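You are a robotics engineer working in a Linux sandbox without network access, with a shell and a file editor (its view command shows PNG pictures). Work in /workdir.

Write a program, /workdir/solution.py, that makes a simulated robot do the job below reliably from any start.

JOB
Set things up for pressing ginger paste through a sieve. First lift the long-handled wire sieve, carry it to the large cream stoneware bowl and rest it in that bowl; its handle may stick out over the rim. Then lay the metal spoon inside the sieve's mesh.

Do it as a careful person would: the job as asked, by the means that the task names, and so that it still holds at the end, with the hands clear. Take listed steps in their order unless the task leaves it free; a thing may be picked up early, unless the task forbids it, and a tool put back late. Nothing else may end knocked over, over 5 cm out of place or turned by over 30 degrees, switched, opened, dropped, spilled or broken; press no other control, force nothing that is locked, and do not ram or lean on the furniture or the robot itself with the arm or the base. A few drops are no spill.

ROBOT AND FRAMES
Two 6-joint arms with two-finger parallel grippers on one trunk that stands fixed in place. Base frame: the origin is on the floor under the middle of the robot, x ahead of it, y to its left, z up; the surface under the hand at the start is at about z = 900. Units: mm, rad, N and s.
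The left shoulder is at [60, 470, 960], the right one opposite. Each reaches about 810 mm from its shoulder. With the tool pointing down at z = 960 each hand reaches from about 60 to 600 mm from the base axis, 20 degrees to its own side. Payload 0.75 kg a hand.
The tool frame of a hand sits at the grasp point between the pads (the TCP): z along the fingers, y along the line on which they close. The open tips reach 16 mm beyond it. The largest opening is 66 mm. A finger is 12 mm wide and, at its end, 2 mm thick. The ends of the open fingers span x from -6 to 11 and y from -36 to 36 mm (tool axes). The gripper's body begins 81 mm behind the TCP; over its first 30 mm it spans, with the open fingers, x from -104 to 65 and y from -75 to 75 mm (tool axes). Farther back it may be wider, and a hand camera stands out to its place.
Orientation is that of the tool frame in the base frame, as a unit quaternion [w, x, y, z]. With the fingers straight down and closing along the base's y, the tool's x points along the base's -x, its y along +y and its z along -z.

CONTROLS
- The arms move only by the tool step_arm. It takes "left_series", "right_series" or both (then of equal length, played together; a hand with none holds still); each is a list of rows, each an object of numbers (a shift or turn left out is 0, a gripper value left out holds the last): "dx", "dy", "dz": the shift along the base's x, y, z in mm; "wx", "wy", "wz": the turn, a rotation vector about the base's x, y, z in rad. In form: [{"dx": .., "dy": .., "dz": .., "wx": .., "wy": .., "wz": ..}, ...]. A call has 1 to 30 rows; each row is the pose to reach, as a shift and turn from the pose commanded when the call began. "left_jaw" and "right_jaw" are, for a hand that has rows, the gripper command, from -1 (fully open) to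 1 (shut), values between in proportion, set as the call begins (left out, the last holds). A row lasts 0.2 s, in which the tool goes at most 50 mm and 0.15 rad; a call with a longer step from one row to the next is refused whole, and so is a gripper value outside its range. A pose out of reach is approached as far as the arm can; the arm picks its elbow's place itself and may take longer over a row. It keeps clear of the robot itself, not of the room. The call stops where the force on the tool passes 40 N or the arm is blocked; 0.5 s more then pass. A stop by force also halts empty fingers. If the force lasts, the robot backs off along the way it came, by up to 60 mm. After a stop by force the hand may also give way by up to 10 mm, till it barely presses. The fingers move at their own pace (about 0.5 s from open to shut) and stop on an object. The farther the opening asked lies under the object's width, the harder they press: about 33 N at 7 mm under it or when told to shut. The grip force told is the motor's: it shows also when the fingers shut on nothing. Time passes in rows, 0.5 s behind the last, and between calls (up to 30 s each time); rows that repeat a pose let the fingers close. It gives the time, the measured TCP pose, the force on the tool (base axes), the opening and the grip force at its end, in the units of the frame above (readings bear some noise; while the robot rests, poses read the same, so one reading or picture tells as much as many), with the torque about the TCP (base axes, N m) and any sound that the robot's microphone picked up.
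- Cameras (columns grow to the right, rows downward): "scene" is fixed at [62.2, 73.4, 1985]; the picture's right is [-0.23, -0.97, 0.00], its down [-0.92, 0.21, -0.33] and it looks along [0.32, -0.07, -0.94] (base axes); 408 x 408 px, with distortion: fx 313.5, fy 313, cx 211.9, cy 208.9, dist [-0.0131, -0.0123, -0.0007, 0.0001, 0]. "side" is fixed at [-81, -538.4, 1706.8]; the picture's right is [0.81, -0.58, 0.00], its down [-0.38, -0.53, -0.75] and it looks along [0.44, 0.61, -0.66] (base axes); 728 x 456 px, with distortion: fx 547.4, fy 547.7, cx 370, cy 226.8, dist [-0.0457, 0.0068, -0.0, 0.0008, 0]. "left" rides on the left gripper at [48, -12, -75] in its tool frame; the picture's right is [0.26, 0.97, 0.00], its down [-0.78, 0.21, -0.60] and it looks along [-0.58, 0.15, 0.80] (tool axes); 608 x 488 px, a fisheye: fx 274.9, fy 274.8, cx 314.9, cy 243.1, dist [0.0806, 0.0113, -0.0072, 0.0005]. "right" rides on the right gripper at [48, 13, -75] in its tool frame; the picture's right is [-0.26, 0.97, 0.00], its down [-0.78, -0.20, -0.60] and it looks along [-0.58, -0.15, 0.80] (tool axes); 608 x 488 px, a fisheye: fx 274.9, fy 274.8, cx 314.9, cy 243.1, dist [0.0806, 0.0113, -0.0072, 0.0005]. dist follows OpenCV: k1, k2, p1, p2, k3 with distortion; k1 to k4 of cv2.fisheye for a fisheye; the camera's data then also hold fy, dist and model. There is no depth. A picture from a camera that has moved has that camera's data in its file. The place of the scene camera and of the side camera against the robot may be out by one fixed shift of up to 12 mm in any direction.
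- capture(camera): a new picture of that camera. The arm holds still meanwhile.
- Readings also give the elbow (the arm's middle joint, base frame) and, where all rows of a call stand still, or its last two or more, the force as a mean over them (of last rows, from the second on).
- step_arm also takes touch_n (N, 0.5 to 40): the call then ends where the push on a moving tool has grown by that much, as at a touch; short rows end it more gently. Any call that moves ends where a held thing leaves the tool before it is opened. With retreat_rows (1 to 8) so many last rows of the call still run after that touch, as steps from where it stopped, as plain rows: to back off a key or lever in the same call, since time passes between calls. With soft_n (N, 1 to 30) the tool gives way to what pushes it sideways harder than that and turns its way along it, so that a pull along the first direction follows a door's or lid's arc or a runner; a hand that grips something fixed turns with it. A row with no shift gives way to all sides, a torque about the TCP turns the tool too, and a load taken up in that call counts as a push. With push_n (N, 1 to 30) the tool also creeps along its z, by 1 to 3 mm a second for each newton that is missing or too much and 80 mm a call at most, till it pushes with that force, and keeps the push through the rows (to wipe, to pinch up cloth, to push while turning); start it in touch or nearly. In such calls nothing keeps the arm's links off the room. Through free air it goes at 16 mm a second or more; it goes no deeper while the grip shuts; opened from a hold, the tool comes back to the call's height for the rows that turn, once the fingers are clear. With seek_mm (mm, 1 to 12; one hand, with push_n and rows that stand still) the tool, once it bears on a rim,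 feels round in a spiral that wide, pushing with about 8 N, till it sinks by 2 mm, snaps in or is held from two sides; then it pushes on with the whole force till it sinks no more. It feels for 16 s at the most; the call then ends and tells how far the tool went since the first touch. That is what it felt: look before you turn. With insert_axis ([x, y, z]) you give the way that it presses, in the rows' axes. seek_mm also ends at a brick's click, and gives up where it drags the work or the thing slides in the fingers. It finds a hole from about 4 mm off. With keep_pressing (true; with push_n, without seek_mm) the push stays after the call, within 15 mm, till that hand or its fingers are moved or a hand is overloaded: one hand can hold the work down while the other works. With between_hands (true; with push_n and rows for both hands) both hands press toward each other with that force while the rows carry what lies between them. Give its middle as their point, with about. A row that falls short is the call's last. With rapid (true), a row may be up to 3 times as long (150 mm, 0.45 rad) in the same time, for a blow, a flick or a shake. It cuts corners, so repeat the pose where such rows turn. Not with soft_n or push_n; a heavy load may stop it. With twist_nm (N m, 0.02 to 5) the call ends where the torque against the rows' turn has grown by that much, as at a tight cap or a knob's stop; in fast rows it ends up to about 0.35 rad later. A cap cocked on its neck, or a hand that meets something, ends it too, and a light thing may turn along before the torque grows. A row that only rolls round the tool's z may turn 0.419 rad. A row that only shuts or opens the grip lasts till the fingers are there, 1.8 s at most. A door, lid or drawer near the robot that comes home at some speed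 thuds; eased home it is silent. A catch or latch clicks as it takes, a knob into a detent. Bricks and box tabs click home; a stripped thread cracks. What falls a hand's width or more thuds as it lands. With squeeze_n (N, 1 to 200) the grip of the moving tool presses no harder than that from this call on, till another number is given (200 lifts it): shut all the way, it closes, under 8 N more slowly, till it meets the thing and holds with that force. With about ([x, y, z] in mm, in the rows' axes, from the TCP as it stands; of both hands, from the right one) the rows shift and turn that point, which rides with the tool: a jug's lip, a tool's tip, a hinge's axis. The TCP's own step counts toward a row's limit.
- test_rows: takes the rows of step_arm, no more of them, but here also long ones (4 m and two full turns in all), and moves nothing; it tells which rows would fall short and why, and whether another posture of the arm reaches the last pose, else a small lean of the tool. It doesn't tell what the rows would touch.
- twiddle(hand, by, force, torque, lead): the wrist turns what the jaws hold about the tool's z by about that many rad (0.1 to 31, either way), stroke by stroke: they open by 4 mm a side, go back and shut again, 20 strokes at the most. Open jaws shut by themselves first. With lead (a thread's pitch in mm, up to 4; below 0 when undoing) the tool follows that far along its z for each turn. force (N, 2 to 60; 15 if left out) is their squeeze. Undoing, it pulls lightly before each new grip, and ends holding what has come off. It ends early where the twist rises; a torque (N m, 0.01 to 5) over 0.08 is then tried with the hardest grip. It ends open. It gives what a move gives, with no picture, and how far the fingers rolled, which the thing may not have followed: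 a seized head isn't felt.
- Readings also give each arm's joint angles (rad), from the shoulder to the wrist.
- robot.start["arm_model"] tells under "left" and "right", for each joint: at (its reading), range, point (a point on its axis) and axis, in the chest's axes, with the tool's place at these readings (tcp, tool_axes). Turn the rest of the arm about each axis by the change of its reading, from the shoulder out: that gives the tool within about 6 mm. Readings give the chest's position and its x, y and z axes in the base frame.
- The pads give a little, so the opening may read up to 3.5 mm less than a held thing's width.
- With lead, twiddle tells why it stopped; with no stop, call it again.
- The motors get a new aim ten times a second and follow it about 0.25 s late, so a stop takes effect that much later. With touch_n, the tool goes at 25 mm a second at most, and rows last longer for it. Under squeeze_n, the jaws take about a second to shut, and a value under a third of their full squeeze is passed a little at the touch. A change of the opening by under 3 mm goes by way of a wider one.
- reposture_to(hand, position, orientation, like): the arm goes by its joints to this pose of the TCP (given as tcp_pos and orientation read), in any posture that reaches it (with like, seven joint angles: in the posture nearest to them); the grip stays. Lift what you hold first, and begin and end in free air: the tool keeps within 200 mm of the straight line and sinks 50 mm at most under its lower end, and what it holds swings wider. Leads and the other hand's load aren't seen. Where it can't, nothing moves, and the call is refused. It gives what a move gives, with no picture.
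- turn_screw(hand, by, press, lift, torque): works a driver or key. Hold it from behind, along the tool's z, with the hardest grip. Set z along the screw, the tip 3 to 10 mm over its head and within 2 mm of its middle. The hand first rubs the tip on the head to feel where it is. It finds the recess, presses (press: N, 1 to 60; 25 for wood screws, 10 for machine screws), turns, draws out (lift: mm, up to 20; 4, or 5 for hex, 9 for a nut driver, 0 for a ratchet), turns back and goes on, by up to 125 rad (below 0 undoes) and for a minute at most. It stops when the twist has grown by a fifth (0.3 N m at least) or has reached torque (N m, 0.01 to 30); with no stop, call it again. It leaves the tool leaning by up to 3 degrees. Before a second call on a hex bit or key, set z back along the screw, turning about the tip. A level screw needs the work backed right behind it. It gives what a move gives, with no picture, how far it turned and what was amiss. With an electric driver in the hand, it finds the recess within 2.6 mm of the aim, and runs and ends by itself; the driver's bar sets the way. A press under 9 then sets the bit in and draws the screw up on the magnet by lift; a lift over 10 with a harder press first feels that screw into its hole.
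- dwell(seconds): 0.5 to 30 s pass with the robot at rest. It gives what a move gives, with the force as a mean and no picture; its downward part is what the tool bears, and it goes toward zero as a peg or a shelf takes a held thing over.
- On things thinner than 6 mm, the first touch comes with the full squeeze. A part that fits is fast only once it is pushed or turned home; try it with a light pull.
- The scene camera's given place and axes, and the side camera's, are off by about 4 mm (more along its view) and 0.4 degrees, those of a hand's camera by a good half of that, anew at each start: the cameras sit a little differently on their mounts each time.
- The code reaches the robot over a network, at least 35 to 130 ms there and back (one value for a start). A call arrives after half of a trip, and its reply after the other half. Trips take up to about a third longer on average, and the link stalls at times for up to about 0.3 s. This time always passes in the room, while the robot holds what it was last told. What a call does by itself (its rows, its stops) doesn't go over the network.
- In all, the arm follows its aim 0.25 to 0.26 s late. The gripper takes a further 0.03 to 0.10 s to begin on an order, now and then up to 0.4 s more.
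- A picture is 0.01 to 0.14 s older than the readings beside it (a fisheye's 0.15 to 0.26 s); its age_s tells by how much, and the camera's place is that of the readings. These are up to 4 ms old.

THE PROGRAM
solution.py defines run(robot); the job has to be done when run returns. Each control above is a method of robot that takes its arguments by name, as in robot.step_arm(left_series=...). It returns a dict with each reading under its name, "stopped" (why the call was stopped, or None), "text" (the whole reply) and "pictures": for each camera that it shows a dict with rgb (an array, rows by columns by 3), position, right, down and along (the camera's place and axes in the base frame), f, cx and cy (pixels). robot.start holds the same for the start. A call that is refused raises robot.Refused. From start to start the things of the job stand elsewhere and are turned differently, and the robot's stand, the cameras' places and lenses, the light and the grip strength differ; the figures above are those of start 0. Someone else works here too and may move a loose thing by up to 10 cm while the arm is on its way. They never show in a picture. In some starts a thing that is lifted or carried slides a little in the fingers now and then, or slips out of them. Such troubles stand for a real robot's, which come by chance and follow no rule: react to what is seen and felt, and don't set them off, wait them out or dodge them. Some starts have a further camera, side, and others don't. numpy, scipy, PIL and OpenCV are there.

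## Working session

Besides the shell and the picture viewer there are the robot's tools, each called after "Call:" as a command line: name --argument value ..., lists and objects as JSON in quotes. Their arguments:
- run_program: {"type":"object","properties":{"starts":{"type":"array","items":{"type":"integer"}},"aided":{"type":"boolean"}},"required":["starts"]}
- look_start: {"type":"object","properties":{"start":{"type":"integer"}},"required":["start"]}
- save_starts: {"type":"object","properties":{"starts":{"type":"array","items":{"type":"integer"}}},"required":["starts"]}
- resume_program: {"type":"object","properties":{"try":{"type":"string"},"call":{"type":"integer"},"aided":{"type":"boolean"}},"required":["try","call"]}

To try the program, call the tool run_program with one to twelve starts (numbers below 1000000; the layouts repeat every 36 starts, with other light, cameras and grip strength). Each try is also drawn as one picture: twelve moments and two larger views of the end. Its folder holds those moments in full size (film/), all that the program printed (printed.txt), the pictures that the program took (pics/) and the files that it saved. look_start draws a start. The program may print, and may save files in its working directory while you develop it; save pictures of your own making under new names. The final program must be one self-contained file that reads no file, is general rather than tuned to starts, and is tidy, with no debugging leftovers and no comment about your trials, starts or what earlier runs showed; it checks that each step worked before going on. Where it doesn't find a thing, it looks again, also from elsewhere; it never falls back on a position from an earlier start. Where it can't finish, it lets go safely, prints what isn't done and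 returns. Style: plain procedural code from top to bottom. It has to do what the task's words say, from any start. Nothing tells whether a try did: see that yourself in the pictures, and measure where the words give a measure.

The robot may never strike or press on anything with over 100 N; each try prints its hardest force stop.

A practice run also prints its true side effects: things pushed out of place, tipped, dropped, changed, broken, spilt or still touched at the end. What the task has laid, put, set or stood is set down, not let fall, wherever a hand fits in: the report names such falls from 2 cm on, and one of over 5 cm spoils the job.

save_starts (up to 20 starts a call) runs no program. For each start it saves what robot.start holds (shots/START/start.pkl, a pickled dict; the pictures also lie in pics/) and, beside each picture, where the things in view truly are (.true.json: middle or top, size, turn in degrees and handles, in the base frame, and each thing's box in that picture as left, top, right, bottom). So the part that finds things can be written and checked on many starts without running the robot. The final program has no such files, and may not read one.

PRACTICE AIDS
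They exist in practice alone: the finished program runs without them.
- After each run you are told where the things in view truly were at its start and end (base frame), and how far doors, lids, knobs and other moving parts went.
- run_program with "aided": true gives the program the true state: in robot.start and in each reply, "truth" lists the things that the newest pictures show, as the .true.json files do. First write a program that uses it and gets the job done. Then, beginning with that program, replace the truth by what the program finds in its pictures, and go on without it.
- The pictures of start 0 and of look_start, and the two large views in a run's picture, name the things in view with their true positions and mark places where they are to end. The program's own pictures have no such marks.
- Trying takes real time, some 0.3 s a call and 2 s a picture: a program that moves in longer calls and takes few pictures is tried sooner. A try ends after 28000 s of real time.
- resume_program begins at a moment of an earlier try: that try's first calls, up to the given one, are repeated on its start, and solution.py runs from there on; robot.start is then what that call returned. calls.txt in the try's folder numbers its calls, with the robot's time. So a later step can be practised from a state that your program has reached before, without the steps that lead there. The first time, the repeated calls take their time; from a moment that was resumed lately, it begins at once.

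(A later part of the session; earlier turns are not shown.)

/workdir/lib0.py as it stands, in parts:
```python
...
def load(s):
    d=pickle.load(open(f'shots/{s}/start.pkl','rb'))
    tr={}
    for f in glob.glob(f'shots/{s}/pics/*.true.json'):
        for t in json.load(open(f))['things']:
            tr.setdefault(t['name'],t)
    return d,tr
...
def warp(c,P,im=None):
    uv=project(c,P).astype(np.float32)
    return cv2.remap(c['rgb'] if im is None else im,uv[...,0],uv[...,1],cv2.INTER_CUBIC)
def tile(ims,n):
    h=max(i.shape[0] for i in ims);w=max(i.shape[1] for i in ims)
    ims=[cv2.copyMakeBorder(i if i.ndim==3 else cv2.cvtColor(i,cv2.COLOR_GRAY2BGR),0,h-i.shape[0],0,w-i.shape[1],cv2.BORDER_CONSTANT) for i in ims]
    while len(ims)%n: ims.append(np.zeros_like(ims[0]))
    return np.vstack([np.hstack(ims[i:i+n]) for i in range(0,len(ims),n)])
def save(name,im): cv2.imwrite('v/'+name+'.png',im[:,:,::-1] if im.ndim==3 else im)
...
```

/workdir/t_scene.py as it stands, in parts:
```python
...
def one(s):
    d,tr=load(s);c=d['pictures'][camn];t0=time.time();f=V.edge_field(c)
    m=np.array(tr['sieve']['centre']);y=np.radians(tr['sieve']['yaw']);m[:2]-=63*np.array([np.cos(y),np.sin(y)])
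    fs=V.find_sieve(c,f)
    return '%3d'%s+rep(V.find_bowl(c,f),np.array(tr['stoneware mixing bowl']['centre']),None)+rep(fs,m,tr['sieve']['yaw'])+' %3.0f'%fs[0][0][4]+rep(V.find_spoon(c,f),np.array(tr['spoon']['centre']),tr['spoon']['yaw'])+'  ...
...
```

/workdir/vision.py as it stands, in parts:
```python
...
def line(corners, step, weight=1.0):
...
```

View /workdir/v/a.png

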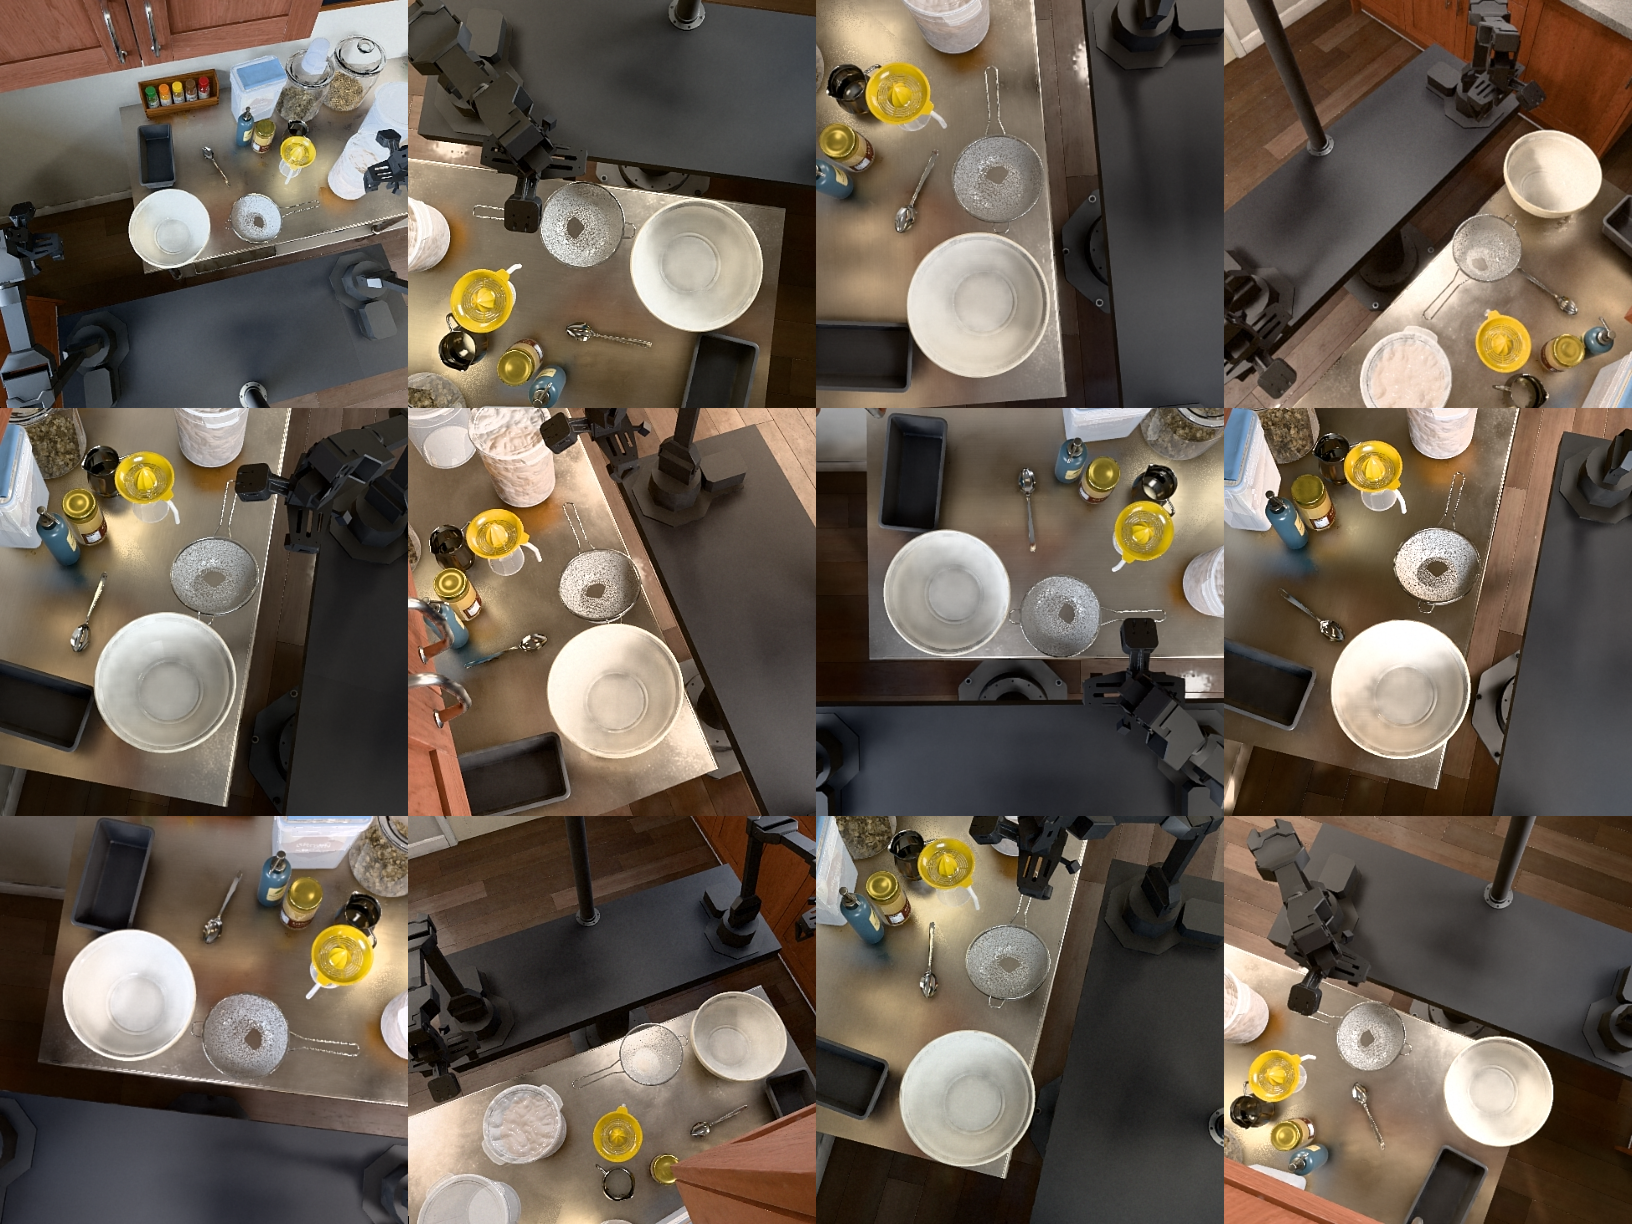

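```bash
cd /workdir && python - <<'E'
from lib0 import *
# clutter relative to tub, per layout
for s in range(36):
    d,tr=load(s)
    out=[]
    for n in ['batter tub','yellow citrus reamer','gold jar lid','steel milk jug']:
        out.append(str(tr[n]['centre'][:2]) if n in tr else '-')
    print(s,tr['sieve']['centre'][:2],*out,[n for n in tr if n not in('sieve','spoon','stoneware mixing bowl','batter tub','batter tub lid','yellow citrus reamer','juicer cup','gold jar lid','steel milk jug','spare tub','spare tub lid')])
E
python - <<'E'
import sys; sys.path.insert(0,'/workdir')
import os; os.chdir('/workdir')
from lib0 import *
# top-down warps at z=965 for pan size
ims=[]
for s in [2,14,22,33]:
    d,tr=load(s);c=d['pictures']['scene'];m=np.array(tr['sieve']['centre'])
    X,Y=np.meshgrid(np.arange(500,-150,-1.5),np.arange(500,-450,-1.5),indexing='ij')
    im=warp(c,np.dstack([X+m[0],Y+m[1],X*0+965])).copy()
    for x in range(-100,501,100): cv2.line(im,(0,int((500-x)/1.5)),(8,int((500-x)/1.5)),(255,0,0)); cv2.putText(im,str(x),(8,int((500-x)/1.5)+4),0,.4,(255,0,0))
    for y in range(-400,501,100): cv2.line(im,(int((500-y)/1.5),0),(int((500-y)/1.5),8),(255,0,0)); cv2.putText(im,str(y),(int((500-y)/1.5)-10,20),0,.4,(255,0,0))
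    ims.append(im)
save('a',tile(ims,2))
E
```

```text
0 [339.0, -202.0] [423.0, -535.0] [524.0, -337.0] [644.0, -253.0] [619.0, -386.0] []
1 [350.0, -230.0] [423.0, -535.0] [524.0, -337.0] [644.0, -253.0] - ['hand soap pump']
2 [400.0, -180.0] [473.0, -485.0] [574.0, -287.0] - - []
3 [450.0, -30.0] [523.0, -335.0] - - - []
4 [350.0, -230.0] [423.0, -535.0] [524.0, -337.0] [644.0, -253.0] - ['hand soap pump']
5 [350.0, -230.0] [423.0, -535.0] [524.0, -337.0] [644.0, -253.0] - ['hand soap pump']
6 [400.0, -280.0] - [574.0, -387.0] - - []
7 [350.0, -230.0] [423.0, -535.0] [524.0, -337.0] [644.0, -253.0] - ['hand soap pump', 'ginger paste jar']
8 [350.0, -230.0] [423.0, -535.0] [524.0, -337.0] [644.0, -253.0] - ['hand soap pump', 'ginger paste jar']
9 [350.0, -280.0] [423.0, -585.0] [524.0, -387.0] [644.0, -303.0] - ['hand soap pump']
10 [350.0, -130.0] [423.0, -435.0] [524.0, -237.0] - [619.0, -286.0] []
11 [400.0, -230.0] [473.0, -535.0] [574.0, -337.0] [694.0, -253.0] - []
12 [350.0, -230.0] [423.0, -535.0] [524.0, -337.0] [644.0, -253.0] - ['hand soap pump']
13 [350.0, -230.0] [423.0, -535.0] [524.0, -337.0] [644.0, -253.0] - ['hand soap pump', 'ginger paste jar']
14 [400.0, -180.0] [473.0, -485.0] [574.0, -287.0] [694.0, -203.0] - []
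15 [400.0, -180.0] [473.0, -485.0] [574.0, -287.0] - - []
16 [350.0, -230.0] [423.0, -535.0] [524.0, -337.0] [644.0, -253.0] - ['hand soap pump', 'ginger paste jar']
17 [350.0, -280.0] [423.0, -585.0] [524.0, -387.0] [644.0, -303.0] [619.0, -436.0] ['hand soap pump', 'ginger paste jar']
18 [400.0, -180.0] [473.0, -485.0] [574.0, -287.0] - - []
19 [350.0, -130.0] [423.0, -435.0] [524.0, -237.0] - [619.0, -286.0] []
20 [350.0, -230.0] [423.0, -535.0] [524.0, -337.0] [644.0, -253.0] - ['hand soap pump', 'ginger paste jar']
21 [350.0, -280.0] [423.0, -585.0] [524.0, -387.0] [644.0, -303.0] - ['hand soap pump', 'ginger paste jar']
22 [350.0, -130.0] [423.0, -435.0] [524.0, -237.0] - [619.0, -286.0] []
23 [350.0, -280.0] [423.0, -585.0] [524.0, -387.0] [644.0, -303.0] - ['hand soap pump']
24 [350.0, -130.0] [423.0, -435.0] [524.0, -237.0] - [619.0, -286.0] []
25 [350.0, -230.0] [423.0, -535.0] [524.0, -337.0] [644.0, -253.0] - ['hand soap pump', 'ginger paste jar']
26 [400.0, -230.0] [473.0, -535.0] [574.0, -337.0] - - []
27 [350.0, -230.0] [423.0, -535.0] [524.0, -337.0] [644.0, -253.0] - ['hand soap pump', 'ginger paste jar', 'hand soap bottle']
28 [400.0, -80.0] [473.0, -385.0] [574.0, -187.0] - - []
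29 [400.0, -180.0] [473.0, -485.0] [574.0, -287.0] [694.0, -203.0] - ['hand soap pump']
30 [350.0, -280.0] [423.0, -585.0] [524.0, -387.0] [644.0, -303.0] [619.0, -436.0] ['hand soap pump', 'ginger paste jar']
31 [350.0, -230.0] [423.0, -535.0] [524.0, -337.0] [644.0, -253.0] - ['hand soap pump']
32 [350.0, -230.0] [423.0, -535.0] [524.0, -337.0] [644.0, -253.0] - ['hand soap pump']
33 [350.0, -230.0] [423.0, -535.0] [524.0, -337.0] [644.0, -253.0] - ['hand soap pump']
34 [350.0, -230.0] [423.0, -535.0] [524.0, -337.0] [644.0, -253.0] [619.0, -386.0] ['hand soap pump', 'ginger paste jar']
35 [400.0, -80.0] [473.0, -385.0] [574.0, -187.0] - - []
```

View /workdir/v/a.png

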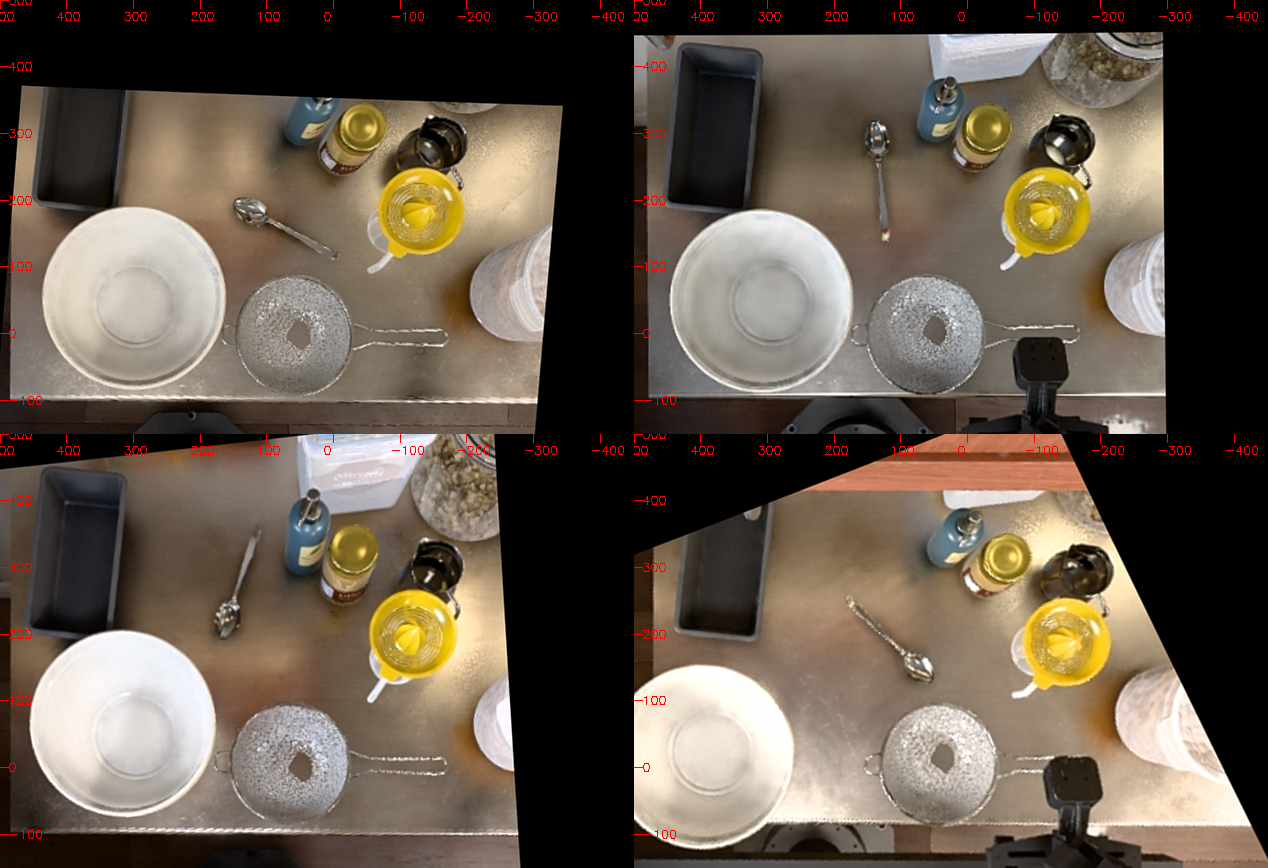

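```bash
cd /workdir && mkdir -p src && cat > src/0_head.py <<'E'
"""Rest the wire sieve in the stoneware bowl, then lay the spoon in its mesh.

A pose is [x, y, z, yaw, pitch, roll] in mm and degrees; a positive pitch lifts the +x end.
The frame of a hand sits at the TCP, with z back along the fingers and its camera on the -x side.
"""
import cv2
import numpy as np
from scipy.spatial import cKDTree
from scipy.spatial.transform import Rotation as Rot

COUNTER = 900.0
HANDS = ("right", "left")
SHOULDER = {"right": np.array([60.0, -470.0, 960.0]), "left": np.array([60.0, 470.0, 960.0])}
UPPER_ARM, FOREARM, WRIST, STRETCH = 305.9, 299.9, 199.7, 594.0
TOOL_DOWN = Rot.from_quat([0, 1, 0, 0])
RNG = np.random.default_rng(0)


# Poses and shapes

def turns(poses):
    return Rot.from_euler("ZYX", np.asarray(poses, float)[..., 3:] * [1, -1, 1], degrees=True)


def posed(place, turn):
    return np.concatenate([place, turn.as_euler("ZYX", degrees=True) * [1, -1, 1]], -1)


def chain(outer, inner):
    """The pose inner, given in the frame outer, in the frame that outer is given in."""
    outer, inner = np.asarray(outer, float), np.asarray(inner, float)
    return posed(outer[..., :3] + turns(outer).apply(inner[..., :3]), turns(outer) * turns(inner))


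def invert(pose):
    back = turns(pose).inv()
    return posed(-back.apply(np.asarray(pose, float)[..., :3]), back)


def placed(poses, points):
    """Points of a shape at each of the poses."""
    return points[:, :3] @ turns(poses).as_matrix().swapaxes(-1, -2) + np.asarray(poses)[..., None, :3]


def wrap(degrees):
    return (degrees + 180) % 360 - 180


def apart(a, b):
    return np.linalg.norm(np.asarray(a)[..., :2] - np.asarray(b)[..., :2], axis=-1)


def raised(pose, mm):
    return pose + np.array([0, 0, mm, 0, 0, 0])


def grid(*ranges):
    return np.stack(np.meshgrid(*ranges, indexing="ij"), -1).reshape(-1, len(ranges)).astype(float)


def ring(rx, ry=None, x=0.0, z=0.0, count=72):
    a = np.linspace(0, 2 * np.pi, count + 1)
    return np.c_[x + rx * np.cos(a), (ry or rx) * np.sin(a), np.full(count + 1, z)]


def balls(points, radius):
    return np.c_[points, np.full(len(points), radius)]
E
cat > src/2_plan.py <<'E'


# Planning

BOWL_WALL = np.vstack([ring(r, z=z) for r, z in ((128, 0), (121, 0), (121, -25), (113, -50), (101, -75), (83, -100))])
HAND_BODY = np.r_[balls(grid([0], [-48, -24, 0, 24, 48], [105]), 30), balls(grid([0], [-32, 0, 32], [62]), 18),
                  balls(grid([0], [-24, 24], [32]), 12), balls(grid([-55], [-10, 10], [82]), 19),
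                  balls(grid([-35, 52, 80], [0], [108]), 29), balls(grid([0], [0], [145, 175, 200]), 33)]
FINGERTIPS = balls(grid([0], [-22, 22], [-9, 8]), 7)
SIEVE_FRAME = np.r_[ring(88, count=36), grid(np.arange(100, 239, 11.5), [-11, 11], [0]), grid([-104], [-12, 12], [0])]
SIEVE_SOLID = np.r_[balls(SIEVE_FRAME[::2], 4), balls(np.r_[ring(45, z=-35, count=8), [(0, 0, -50)]], 30)]
SPOON_SOLID = np.r_[balls(grid(np.arange(-90, 31, 20), [0], [7]), 6), balls(grid([50, 76], [0], [10]), 18)]


def arm_joints(hand, poses):
    """Wrist, elbow, the wrist's distance from the shoulder and its bend in degrees."""
    back = turns(poses).apply([0, 0, 1])
    wrist = poses[:, :3] + WRIST * back
    span = np.linalg.norm(wrist - SHOULDER[hand], axis=1, keepdims=True)
    out = (wrist - SHOULDER[hand]) / span
    up = ([0, 0, 1] - out * out[:, 2:]) / np.sqrt(1 - out[:, 2:] ** 2)
    along = np.minimum((span ** 2 + UPPER_ARM ** 2 - FOREARM ** 2) / (2 * span), UPPER_ARM)
    elbow = SHOULDER[hand] + along * out + np.sqrt(UPPER_ARM ** 2 - along ** 2) * up
    bend = np.degrees(np.arccos(np.clip(((elbow - wrist) * back).sum(1) / FOREARM, -1, 1)))
    return wrist, elbow, span[:, 0], bend


def bearing(hand, poses):
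    return np.degrees(np.arctan2(poses[..., 1] - SHOULDER[hand][1], poses[..., 0] - SHOULDER[hand][0]))


def reachable(hand, poses):
    _, _, span, bend = arm_joints(hand, poses)
    twist = np.abs(wrap(poses[:, 3] - bearing(hand, poses)))
    return (span < STRETCH + 1) & (span > 280) & (bend > 25) & (bend < 121) & (twist < 135)


def drawn_in(hand, poses):
    """The poses, moved toward the shoulder where the arm is too short for them."""
    wrist = arm_joints(hand, poses)[0] - SHOULDER[hand]
    allowed = np.sqrt(np.maximum(STRETCH ** 2 - wrist[:, 2:] ** 2, 1))
    excess = np.maximum(1 - allowed / np.linalg.norm(wrist[:, :2], axis=1, keepdims=True), 0)
    return poses - np.c_[wrist[:, :2] * excess, np.zeros((len(poses), 4))]


def gap(tree, centres, radii):
    return (np.minimum(tree.query(centres, distance_upper_bound=80)[0], 80) - radii).min(-1)


def clearance(hand, poses, tree):
    """The least room in mm round hand and forearm at each pose; far below zero if out of reach."""
    room = np.full(len(poses), -200.0)
    ok = reachable(hand, poses)
    if ok.any():
        wrist, elbow, _, _ = arm_joints(hand, poses[ok])
        forearm = wrist[:, None] + np.linspace(0.1, 1, 10)[:, None] * (elbow - wrist)[:, None]
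        body = placed(poses[ok], HAND_BODY)
        floor = (body[..., 2] - HAND_BODY[:, 3]).min(1) - COUNTER
        room[ok] = np.min([gap(tree, body, HAND_BODY[:, 3]), gap(tree, forearm, 27), floor], axis=0)
    return room


def crowding(room):
    return np.exp(np.minimum((15 - room) / 7, 20))


def between(hand, start, goal, count):
    """Poses from start to goal, swinging round the shoulder."""
    ends = np.array([start, goal], float)
    angle = bearing(hand, ends)
    polar = np.c_[angle, apart(ends, SHOULDER[hand]), ends[:, 2], wrap(ends[:, 3] - angle), ends[:, 4:]]
    a, r, z, twist, pitch, roll = np.linspace(*polar, count + 1)[1:].T
    x, y = SHOULDER[hand][0] + r * np.cos(np.radians(a)), SHOULDER[hand][1] + r * np.sin(np.radians(a))
    return drawn_in(hand, np.c_[x, y, z, a + twist, pitch, roll])


def route(hand, start, goal, tree, load=None):
    """Corners of the roomiest way up, across and down, and the least room along it."""
    best = None
    for height in np.arange(max(start[2], goal[2]), max(start[2], goal[2], 1190) + 1, 20):
        corners = [start, raised(start, height - start[2]), raised(goal, height - goal[2]), goal]
        corners[1:] = drawn_in(hand, np.array(corners[1:]))
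        poses = np.vstack([between(hand, a, b, n) for a, b, n in zip(corners, corners[1:], (6, 30, 6))])
        room = np.minimum(clearance(hand, poses, tree), gap(tree, placed(poses, FINGERTIPS), FINGERTIPS[:, 3]))
        if load is not None:
            room = np.minimum(room, gap(tree, placed(poses, load), load[:, 3]))
        cost = crowding(room - 10).sum() + height / 40
        if best is None or cost < best[0]:
            best = cost, corners[1:], room.min()
    return best[1:]
E
cat > t_plan.py <<'E'
import sys,time
exec(open('src/0_head.py').read()+open('src/2_plan.py').read())
from lib0 import load
np.set_printoptions(suppress=True,precision=0,linewidth=190)
def cyl(x,y,r,top): return np.vstack([ring(q,z=z,count=max(6,int(q/1.5)))+[x,y,0] for z in np.arange(top,899,-12) for q in ([r] if z<top else np.arange(r,0,-12))])
def clutter(s):
    d,tr=load(s);m=np.array(tr['batter tub']['centre'][:2])-[73,-305] if 'batter tub' in tr else np.array(tr['yellow citrus reamer']['centre'][:2])-[174,-107]
    P=[cyl(73,-305,92,1108),cyl(73,-215,20,1108),cyl(174,-107,62,1030),cyl(174,-107,25,1055),cyl(110,-68,15,1020),cyl(294,-23,37,1028),cyl(328,40,32,1060),cyl(328,40,18,1100),cyl(269,-156,45,994),
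       grid(np.arange(190,431,12),np.arange(310,441,12),[940,965]),grid(np.arange(370,480,12),np.arange(-110,50,12),np.arange(900,1101,25))]
    return np.vstack(P)+[*m,0],tr
def things(tr):
    b=np.r_[tr['stoneware mixing bowl']['centre'][:2],1025,0,0,0]
    y=tr['sieve']['yaw'];m=np.array(tr['sieve']['centre'][:2])-63*np.array([np.cos(np.radians(y)),np.sin(np.radians(y))])
    return b,np.r_[m,980,y,-6.3,0],np.r_[tr['spoon']['centre'][:2],900,tr['spoon']['yaw'],0,0]
if __name__=='__main__':
  for s in range(36):
    C,tr=clutter(s);b,sv,sp=things(tr)
    tree=cKDTree(np.vstack([C,placed(b,BOWL_WALL)]))
    out='%2d'%s
    for hand in HANDS:
        G=grid([118],[0],[0],[0,180],np.arange(-20,52,4),[0])
        r=clearance(hand,chain(sv,G),tree)
        out+=' | '+hand[0]+' sieve '+''.join(' %d:[%d,%d]'%(f,G[(r>12)&(G[:,3]==f),4].min(),G[(r>12)&(G[:,3]==f),4].max()) for f in(0,180) if ((r>12)&(G[:,3]==f)).any())
    print(out)
    for hand in HANDS:
        G=grid([-80,-60,-40,-20,0,15],[0],[15],np.r_[np.arange(-30,31,10),180+np.arange(-30,31,10)],np.arange(-8,49,4),[0])
        r=clearance(hand,chain(sp,G),tree);i=np.argmax(np.minimum(r,30)-abs(wrap(2*G[:,3]))*.05)
        print('      spoon',hand,'n',(r>12).sum(),'fwd',((r>12)&(G[:,3]<90)).sum(),'best %.0f'%r[i],G[i])
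E
python t_plan.py
```

```text
 0 | r sieve  0:[-20,48] 180:[-20,48] | l sieve 
      spoon right n 258 fwd 257 best 35 [-80.   0.  15.   0.   8.   0.]
      spoon left n 0 fwd 0 best -200 [-80.   0.  15.   0.  -8.   0.]
 1 | r sieve  0:[-20,48] 180:[-20,36] | l sieve 
      spoon right n 57 fwd 0 best 30 [-20.   0.  15. 160.  32.   0.]
      spoon left n 0 fwd 0 best -21 [-80.   0.  15.  20.  48.   0.]
 2 | r sieve  0:[-20,48] 180:[-20,36] | l sieve 
      spoon right n 45 fwd 45 best 31 [15.  0. 15.  0. 20.  0.]
      spoon left n 0 fwd 0 best -200 [-80.   0.  15.   0.  -8.   0.]
 3 | r sieve  0:[-20,8] 180:[-8,36] | l sieve 
      spoon right n 0 fwd 0 best -200 [-80.   0.  15.   0.  -8.   0.]
      spoon left n 104 fwd 104 best 32 [-80.   0.  15.   0.  24.   0.]
 4 | r sieve  0:[-20,48] 180:[-20,36] | l sieve 
      spoon right n 523 fwd 146 best 32 [-80.   0.  15. 180.  24.   0.]
      spoon left n 0 fwd 0 best -12 [-40.   0.  15.  30.  44.   0.]
 5 | r sieve  0:[-20,48] 180:[-20,36] | l sieve 
      spoon right n 133 fwd 0 best 31 [-20.   0.  15. 180.  28.   0.]
      spoon left n 0 fwd 0 best -200 [-80.   0.  15.   0.  -8.   0.]
 6 | r sieve  0:[-20,48] 180:[-20,36] | l sieve 
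      spoon right n 16 fwd 16 best 27 [  0.   0.  15. -30.  36.   0.]
      spoon left n 0 fwd 0 best -200 [-80.   0.  15.   0.  -8.   0.]
 7 | r sieve  0:[-20,48] 180:[-20,36] | l sieve 
      spoon right n 19 fwd 0 best 30 [-40.   0.  15. 150.  32.   0.]
      spoon left n 0 fwd 0 best 5 [-80.   0.  15.  20.  36.   0.]
 8 | r sieve  0:[-20,48] 180:[-20,36] | l sieve 
      spoon right n 70 fwd 70 best 30 [ 15.   0.  15. -20.  32.   0.]
      spoon left n 0 fwd 0 best -200 [-80.   0.  15.   0.  -8.   0.]
 9 | r sieve  0:[-20,48] 180:[-20,36] | l sieve 
      spoon right n 205 fwd 0 best 30 [-20.   0.  15. 180.  32.   0.]
      spoon left n 0 fwd 0 best -200 [-80.   0.  15.   0.  -8.   0.]
10 | r sieve  0:[-20,48] 180:[-20,36] | l sieve 
      spoon right n 32 fwd 17 best 31 [-40.   0.  15. 210.  28.   0.]
      spoon left n 3 fwd 0 best 16 [  0.   0.  15. 200.  36.   0.]
11 | r sieve  0:[-20,48] 180:[-20,36] | l sieve 
      spoon right n 407 fwd 381 best 35 [-80.   0.  15.   0.  -4.   0.]
      spoon left n 0 fwd 0 best -200 [-80.   0.  15.   0.  -8.   0.]
12 | r sieve  0:[-20,48] 180:[-20,36] | l sieve 
      spoon right n 59 fwd 0 best 31 [ 15.   0.  15. 180.  28.   0.]
      spoon left n 0 fwd 0 best -200 [-80.   0.  15.   0.  -8.   0.]
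13 | r sieve  0:[-20,48] 180:[-20,36] | l sieve 
      spoon right n 396 fwd 190 best 30 [-40.   0.  15. 180.  32.   0.]
      spoon left n 0 fwd 0 best -200 [-80.   0.  15.   0.  -8.   0.]
14 | r sieve  0:[-20,48] 180:[-20,36] | l sieve 
      spoon right n 40 fwd 40 best 30 [-40.   0.  15.  30.  32.   0.]
      spoon left n 0 fwd 0 best -200 [-80.   0.  15.   0.  -8.   0.]
15 | r sieve  0:[-20,48] 180:[-20,36] | l sieve 
      spoon right n 0 fwd 0 best -200 [-80.   0.  15.   0.  -8.   0.]
      spoon left n 0 fwd 0 best -10 [  0.   0.  15. 160.  48.   0.]
16 | r sieve  0:[-20,48] 180:[-20,36] | l sieve 
      spoon right n 88 fwd 88 best 32 [ 15.   0.  15. -10.  24.   0.]
      spoon left n 0 fwd 0 best -200 [-80.   0.  15.   0.  -8.   0.]
17 | r sieve  0:[-20,48] 180:[-20,36] | l sieve 
      spoon right n 155 fwd 0 best 30 [-60.   0.  15. 180.  32.   0.]
      spoon left n 0 fwd 0 best -200 [-80.   0.  15.   0.  -8.   0.]
18 | r sieve  0:[-20,48] 180:[-20,36] | l sieve 
      spoon right n 246 fwd 245 best 35 [-80.   0.  15.   0.   8.   0.]
      spoon left n 0 fwd 0 best 10 [-80.   0.  15. -20.  48.   0.]
19 | r sieve  0:[-20,48] 180:[-20,36] | l sieve 
      spoon right n 1 fwd 0 best 17 [ 15.   0.  15. 150.  44.   0.]
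      spoon left n 18 fwd 18 best 30 [15.  0. 15. 20. 32.  0.]
20 | r sieve  0:[-20,48] 180:[-20,36] | l sieve 
      spoon right n 50 fwd 0 best 30 [-20.   0.  15. 160.  32.   0.]
      spoon left n 0 fwd 0 best -19 [-80.   0.  15.  30.  40.   0.]
21 | r sieve  0:[-20,48] 180:[-20,36] | l sieve 
      spoon right n 203 fwd 0 best 30 [-40.   0.  15. 180.  32.   0.]
      spoon left n 0 fwd 0 best -200 [-80.   0.  15.   0.  -8.   0.]
22 | r sieve  0:[-20,48] 180:[-20,36] | l sieve 
      spoon right n 0 fwd 0 best -200 [-80.   0.  15.   0.  -8.   0.]
      spoon left n 0 fwd 0 best -9 [ 15.   0.  15. 150.  48.   0.]
23 | r sieve  0:[-20,48] 180:[-20,36] | l sieve 
      spoon right n 465 fwd 433 best 35 [-80.   0.  15.   0.  -8.   0.]
      spoon left n 0 fwd 0 best -200 [-80.   0.  15.   0.  -8.   0.]
24 | r sieve  0:[-20,48] 180:[-20,36] | l sieve 
      spoon right n 61 fwd 61 best 34 [15.  0. 15.  0. 16.  0.]
      spoon left n 0 fwd 0 best -200 [-80.   0.  15.   0.  -8.   0.]
25 | r sieve  0:[-20,48] 180:[-20,36] | l sieve 
      spoon right n 595 fwd 495 best 35 [-80.   0.  15.   0.  -8.   0.]
      spoon left n 0 fwd 0 best -0 [-80.   0.  15. -30.  48.   0.]
26 | r sieve  0:[-20,48] 180:[-20,36] | l sieve 
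      spoon right n 395 fwd 369 best 35 [-80.   0.  15.   0.  -4.   0.]
      spoon left n 0 fwd 0 best -200 [-80.   0.  15.   0.  -8.   0.]
27 | r sieve  0:[-20,48] 180:[-20,36] | l sieve 
      spoon right n 94 fwd 94 best 31 [ 15.   0.  15. -10.  28.   0.]
      spoon left n 0 fwd 0 best -200 [-80.   0.  15.   0.  -8.   0.]
28 | r sieve  0:[-20,40] 180:[-20,36] | l sieve 
      spoon right n 0 fwd 0 best -200 [-80.   0.  15.   0.  -8.   0.]
      spoon left n 0 fwd 0 best -11 [ 0.  0. 15. 10. 48.  0.]
29 | r sieve  0:[-20,48] 180:[-20,36] | l sieve 
      spoon right n 247 fwd 246 best 35 [-80.   0.  15.   0.   8.   0.]
      spoon left n 0 fwd 0 best 7 [-80.   0.  15. -30.  44.   0.]
30 | r sieve  0:[-20,48] 180:[-20,36] | l sieve 
      spoon right n 436 fwd 190 best 31 [-40.   0.  15. 180.  28.   0.]
      spoon left n 0 fwd 0 best -200 [-80.   0.  15.   0.  -8.   0.]
31 | r sieve  0:[-20,48] 180:[-20,36] | l sieve 
      spoon right n 11 fwd 0 best 29 [-40.   0.  15. 150.  36.   0.]
      spoon left n 0 fwd 0 best -21 [-60.   0.  15.  20.  48.   0.]
32 | r sieve  0:[-20,48] 180:[-20,36] | l sieve 
      spoon right n 334 fwd 18 best 31 [-80.   0.  15. 180.  28.   0.]
      spoon left n 0 fwd 0 best 3 [-80.   0.  15.  30.  36.   0.]
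33 | r sieve  0:[-20,48] 180:[-20,36] | l sieve 
      spoon right n 270 fwd 0 best 30 [-80.   0.  15. 180.  32.   0.]
      spoon left n 0 fwd 0 best -200 [-80.   0.  15.   0.  -8.   0.]
34 | r sieve  0:[-20,48] 180:[-20,36] | l sieve 
      spoon right n 296 fwd 10 best 31 [-80.   0.  15. 180.  28.   0.]
      spoon left n 0 fwd 0 best -9 [-60.   0.  15.  20.  44.   0.]
35 | r sieve  0:[-20,40] 180:[-20,36] | l sieve 
      spoon right n 39 fwd 39 best 30 [-80.   0.  15.  10.  32.   0.]
      spoon left n 103 fwd 103 best 32 [-80.   0.  15.   0.  24.   0.]
```

```bash
cd /workdir
cat > src/3_move.py <<'E'


# Moving

def hand_pose(job, hand):
    w, x, y, z = job["reading"][hand + "_orientation"]
    return posed(job["reading"][hand + "_tcp_pos"], Rot.from_quat([x, y, z, w]) * TOOL_DOWN)


def play(job, hand, poses, **options):
    """One call that takes the hand through the poses; False if it was stopped."""
    start = hand_pose(job, hand)
    shifts = np.c_[poses[:, :3] - start[:3], (turns(poses) * turns(start).inv()).as_rotvec()]
    rows = [dict(zip(("dx", "dy", "dz", "wx", "wy", "wz"), row.tolist())) for row in shifts]
    job["reading"] = job["robot"].step_arm(**{hand + "_series": rows}, **options)
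    return not job["reading"]["stopped"]


def glide(job, hand, goal, step=30, **options):
    """Move to the goal at about step mm a row; False if the move was stopped."""
    for _ in range(3):
        start = hand_pose(job, hand)
        trace = np.vstack([start, between(hand, start, goal, 20)])
        length = np.linalg.norm(np.diff(trace[:, :3], axis=0), axis=1).max()
        angle = (turns(trace[1:]) * turns(trace[:-1]).inv()).magnitude().max()
        count = int(20 * max(length, 300 * angle) / step) + 1
        poses = between(hand, start, goal, count)[:29]
        if not play(job, hand, np.vstack([poses, poses[-1]]), **options):
            return False
        if count <= 29:
            break
    return True


def settle(job, hand, goal, step=15, within=2.5):
    """Move to the goal and take up what the soft joints leave over."""
    for _ in range(3):
        if not glide(job, hand, goal, step):
            return False
        if np.linalg.norm(hand_pose(job, hand)[:3] - drawn_in(hand, goal[None])[0, :3]) < within:
            break
    return True


def set_jaws(job, hand, width, squeeze=200, rows=5):
    poses = np.tile(hand_pose(job, hand), (rows, 1))
    return play(job, hand, poses, squeeze_n=squeeze, **{hand + "_jaw": 1 - width / 33})
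E
cat > src/probe_lib.py <<'E'

np.set_printoptions(suppress=True, precision=1, linewidth=170)
TR = {}
def upd(r):
    for t in r.get('truth', []): TR[t['name']] = t
def snap(job, *cams):
    for c in cams:
        r = job['robot'].capture(camera=c); upd(r)
    return r['pictures'][c]
def show(job, hand, tag=''):
    r = job['reading']
    print(tag, 't', r['t'], hand_pose(job, hand), 'F', np.array(r.get(hand+'_mean force', r[hand+'_force'])), 'w', r[hand+'_grip_width'], r[hand+'_grasp_force'], r['stopped'], [l for l in r['text'].split('\n') if 'sound' in l or 'heard' in l])
def true(*names):
    for n in names:
        t = TR[n]; print('   TRUE', n, t['centre'], t['size'], t['yaw'], t['tilt'], t['foot_top_z'], t.get('handles'))
def true_sieve():
    s = TR['sieve']; m = np.array(s['centre']); hp = np.array(s['handles'][0]); v = hp - m
    pitch = np.degrees(np.arctan2(v[2], np.hypot(v[0], v[1]))) - 7.9 - 6.3
    p = np.r_[hp, np.degrees(np.arctan2(v[1], v[0])), pitch, 0]
    return chain(p, [-171, 0, 0, 0, 0, 0])
def true_bowl(): return np.r_[TR['stoneware mixing bowl']['centre'][:2], 1025, 0, 0, 0]
def true_spoon(): return np.r_[TR['spoon']['centre'][:2], 900, TR['spoon']['yaw'], 0, 0]
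E
cat > src/probe1.py <<'E'

def run(robot):
    job = dict(robot=robot, reading=robot.start); upd(robot.start); h = 'right'
    sv, b, sp = true_sieve(), true_bowl(), true_spoon()
    # arm portrait
    glide(job, h, np.array([400, -250, 1160, 40, 10, 0.])); settle(job, h, np.array([470, -60, 1100, 45, 40, 0.])); show(job, h)
    settle(job, 'left', np.array([260, 150, 1130, -50, 50, 0.]), 30); show(job, 'left')
    snap(job, 'left', 'side', 'scene')
    glide(job, 'left', np.array([300, 470, 1158, 0, 0, 0.]))
    G = np.array([118, 0, -2, 180, 36, 0.])
    g = chain(sv, G)
    glide(job, h, np.r_[g[:2], 1140, g[3:]], right_jaw=-0.5); snap(job, h)
    settle(job, h, chain(g, [0, 0, 50, 0, 0, 0])); snap(job, h); show(job, h, 'hover')
    settle(job, h, g); snap(job, h); show(job, h, 'at')
    set_jaws(job, h, 0); show(job, h, 'shut')
    glide(job, h, raised(g, 155), 20); snap(job, h); show(job, h, 'up'); print(true_sieve())
    yaw = bearing(h, b) + 180
    rest = chain(np.r_[b[:3], yaw, 0, 0], [8, 0, -32, 0, 16, 0])
    f = raised(chain(rest, G), 12); f[4] = 30
    glide(job, h, np.r_[f[:2], 1125, f[3:]], 20); snap(job, h, 'scene'); show(job, h, 'above'); print(true_sieve())
    settle(job, h, raised(f, 30), 12); snap(job, h); show(job, h, 'low'); print(true_sieve())
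    settle(job, h, f, 6); snap(job, h, 'side'); show(job, h, 'final'); print(true_sieve())
    for sq in (14, 8, 3):
        set_jaws(job, h, 0, sq); snap(job, h); show(job, h, 'sq'); print(true_sieve())
    set_jaws(job, h, 45); snap(job, h); show(job, h, 'open'); print(true_sieve()); true('sieve', 'stoneware mixing bowl')
    glide(job, h, chain(f, [0, 0, 90, 0, 0, 0]), 15); snap(job, h, 'scene', 'side'); print(true_sieve()); true('sieve')
    # spoon
    S = np.array([-45, 0, 16, -15, 30, 0.])
    g = chain(sp, S)
    glide(job, h, np.array([380, -250, 1130, 45, 20, 0.]))
    glide(job, h, np.r_[g[:2], 1100, g[3:]]); snap(job, h); show(job, h, 'high')
    settle(job, h, chain(g, [0, 0, 80, 0, 0, 0])); snap(job, h); show(job, h, 'hover')
    settle(job, h, raised(g, 20)); snap(job, h); show(job, h, 'near')
    for i in range(12):
        p = hand_pose(job, h)
        play(job, h, np.array([raised(p, -3)] * 3)); show(job, h, 'dn%d' % i)
    snap(job, h, 'side')
    set_jaws(job, h, 0); show(job, h, 'shut'); snap(job, h); true('spoon')
    glide(job, h, raised(g, 60), 15); snap(job, h); show(job, h, 'up'); true('spoon')
    for sq in (14, 8, 5, 3, 2, 1):
        set_jaws(job, h, 0, sq); snap(job, h); show(job, h, 'sq%d' % sq); true('spoon')
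E
cat src/0_head.py src/2_plan.py src/3_move.py src/probe_lib.py src/probe1.py > solution.py && python -c "import solution"
```

```text
(no output)
```

Call:
run_program --starts '[2]' --aided true

```text
start 2: the program ran to its end; ended at 97 s after 88 calls; force stops 0; side effects: juicer cup tipped; reamer was pushed out of place; juicer cup was pushed out of place; spoon is still touched; reamer is still touched; sieve was let fall 3 cm into its place; picture: runs/008_start2/film.png
truly, at the start (base frame, mm): sieve middle [400.0, -180.0, 946.0], turned -90.0 degrees; stoneware mixing bowl middle [450.0, 120.0, 962.0], turned -90.0 degrees; spoon middle [569.0, -116.0, 909.0], turned 63.0 degrees; batter tub lid middle [473.0, -485.0, 1105.0], turned -90.0 degrees; batter tub middle [473.0, -485.0, 1003.0], turned -90.0 degrees; yellow citrus reamer middle [574.0, -287.0, 1030.0], turned -90.0 degrees; spare tub lid middle [627.0, -659.0, 1107.0], turned -90.0 degrees; juicer cup middle [566.0, -286.0, 961.0], turned -90.0 degrees; spare tub middle [627.0, -662.0, 1004.0], turned -90.0 degrees
truly, at the end (base frame, mm): sieve middle [402.0, 63.0, 987.0], turned -119.0 degrees; stoneware mixing bowl middle [450.0, 120.0, 962.0], turned -90.0 degrees; spoon middle [567.0, -135.0, 934.0], turned 59.0 degrees; yellow citrus reamer middle [588.0, -216.0, 943.0], turned -60.0 degrees; ginger paste jar middle [694.0, -203.0, 962.0], turned -70.0 degrees; juicer cup middle [607.0, -308.0, 951.0], turned -33.0 degrees; gold jar lid middle [694.0, -203.0, 1022.0], turned -70.0 degrees; hand soap bottle middle [733.0, -140.0, 986.0], turned -65.0 degrees; hand soap pump middle [725.0, -136.0, 1091.0], slid to -0.0 (shut 0.0, open 12.0);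 steel milk jug middle [698.0, -351.0, 947.0], turned -141.0 degrees; front lid clip middle [788.0, -216.0, 1100.0], turned to 0.0 degrees (shut 0.0, open 110.0); brown sugar bag middle [844.0, -209.0, 992.0], turned -83.0 degrees; tall food box middle [852.0, -208.0, 1007.0], turned -83.0 degrees; left lid clip middle [841.0, -119.0, 1100.0], turned to 0.0 degrees (shut 0.0, open 110.0); batter tub middle [473.0, -485.0, 1003.0], turned -90.0 degrees; blue cleaning cloth middle [845.0, -214.0, 1121.0], its own corners [[876.0, -132.0, 1129.0], [880.0, -136.0, 1128.0], [797.0, -145.0, 1122.0], [800.0, -143.0, 1123.0]], 18% lying open
truly, parts that move: hand soap pump slides from 0 (shut) to 12 (open) mm: -0 at the start, -0 to -0 on the way, -0 at the end; front lid clip turns from 0 (shut) to 110 (open) degrees: 0 at the start, 0 to 0 on the way, 0 at the end; left lid clip turns from 0 (shut) to 110 (open) degrees: 0 at the start, 0 to 0 on the way, 0 at the end
ne []
dn2 t 71.5 [ 552.5 -152.5  931.6   48.2   30.6   -0.1] F [0.3 0.7 5.9] w 45.2 0.1 None []
dn3 t 72.7 [ 553.2 -152.1  929.1   48.3   30.6   -0.3] F [1.6 1.5 6.2] w 45.2 0.1 None []
dn4 t 73.9 [ 553.3 -151.5  926.5   48.3   30.7   -0.2] F [3.  2.2 6.8] w 45.2 0.1 None []
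dn5 t 75.1 [ 553.  -151.7  924.1   48.3   30.7   -0.2] F [3.5 2.4 6.7] w 45.2 0.2 None []
dn6 t 76.3 [ 553.  -151.3  921.1   48.3   30.7   -0.2] F [2.6 2.1 6.5] w 45.2 0.1 None []
dn7 t 77.5 [ 553.7 -151.   917.7   48.4   30.7   -0.2] F [0.8 1.4 6.3] w 45.2 0.0 None []
dn8 t 78.7 [ 553.7 -151.1  914.1   48.3   30.7   -0.2] F [3.2 1.9 7.6] w 45.2 0.1 None []
dn9 t 79.9 [ 554.2 -150.8  914.1   48.3   31.    -0.2] F [-0.2 -0.   9.8] w 45.2 0.2 None []
dn10 t 81.1 [ 554.7 -150.4  913.9   48.3   31.1   -0.2] F [ 1.6  0.  12.1] w 45.2 0.7 None []
dn11 t 82.2 [ 555.4 -150.2  913.7   48.3   31.6   -0.3] F [ 2.2  0.4 15.6] w 45.6 0.9 None []
shut t 84.5 [ 551.1 -143.3  913.4   48.6   31.6    0.1] F [-6.3  0.3 10.6] w 1.6 32.4 None []
   TRUE spoon [570.0, -114.0, 915.0] [189.0, 39.0, 18.0] 60.0 90 [888.0, 942.0] [[557.0, -137.0, 913.0]]
up t 86.3 [ 547.8 -163.6  934.    47.5   26.1    0.9] F [  1.4   1.5 -10. ] w 1.6 32.7 None []
   TRUE spoon [566.0, -135.0, 932.0] [189.0, 39.0, 18.0] 60.0 92 [912.0, 953.0] [[553.0, -157.0, 932.0]]
sq14 t 88.0 [ 548.8 -164.3  935.4   47.3   26.3    0.9] F [ 1.7  1.1 -8.9] w 2.0 14.3 None []
   TRUE spoon [567.0, -135.0, 932.0] [189.0, 39.0, 18.0] 59.0 92 [910.0, 955.0] [[554.0, -158.0, 933.0]]
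sq8 t 89.8 [ 549.  -164.   936.4   47.3   26.4    0.7] F [ 3.8  2.3 -7.6] w 2.3 7.7 None []
   TRUE spoon [568.0, -135.0, 933.0] [189.0, 39.0, 18.0] 59.0 92 [908.0, 957.0] [[554.0, -157.0, 934.0]]
sq5 t 91.4 [ 549.2 -164.   937.4   47.3   26.4    0.7] F [ 5.8  3.4 -6.1] w 2.3 6.5 None []
   TRUE spoon [568.0, -135.0, 933.0] [189.0, 39.0, 18.0] 59.0 92 [908.0, 959.0] [[554.0, -157.0, 935.0]]
sq3 t 93.1 [ 548.9 -163.7  938.4   47.2   26.5    0.8] F [ 2.4  1.9 -7.3] w 2.3 4.3 None []
   TRUE spoon [567.0, -135.0, 934.0] [189.0, 39.0, 18.0] 59.0 92 [906.0, 961.0] [[554.0, -157.0, 935.0]]
sq2 t 94.8 [ 549.1 -163.6  939.1   47.2   26.6    0.8] F [ 2.1  1.9 -7.2] w 2.3 4.0 None []
   TRUE spoon [568.0, -135.0, 934.0] [189.0, 39.0, 18.0] 59.0 92 [906.0, 962.0] [[554.0, -157.0, 936.0]]
sq1 t 96.5 [ 548.8 -164.5  939.7   47.4   26.3    0.7] F [-0.5  0.3 -7.8] w 2.7 3.7 None []
   TRUE spoon [567.0, -135.0, 934.0] [189.0, 39.0, 18.0] 59.0 92 [904.0, 964.0] [[553.0, -158.0, 936.0]]
```

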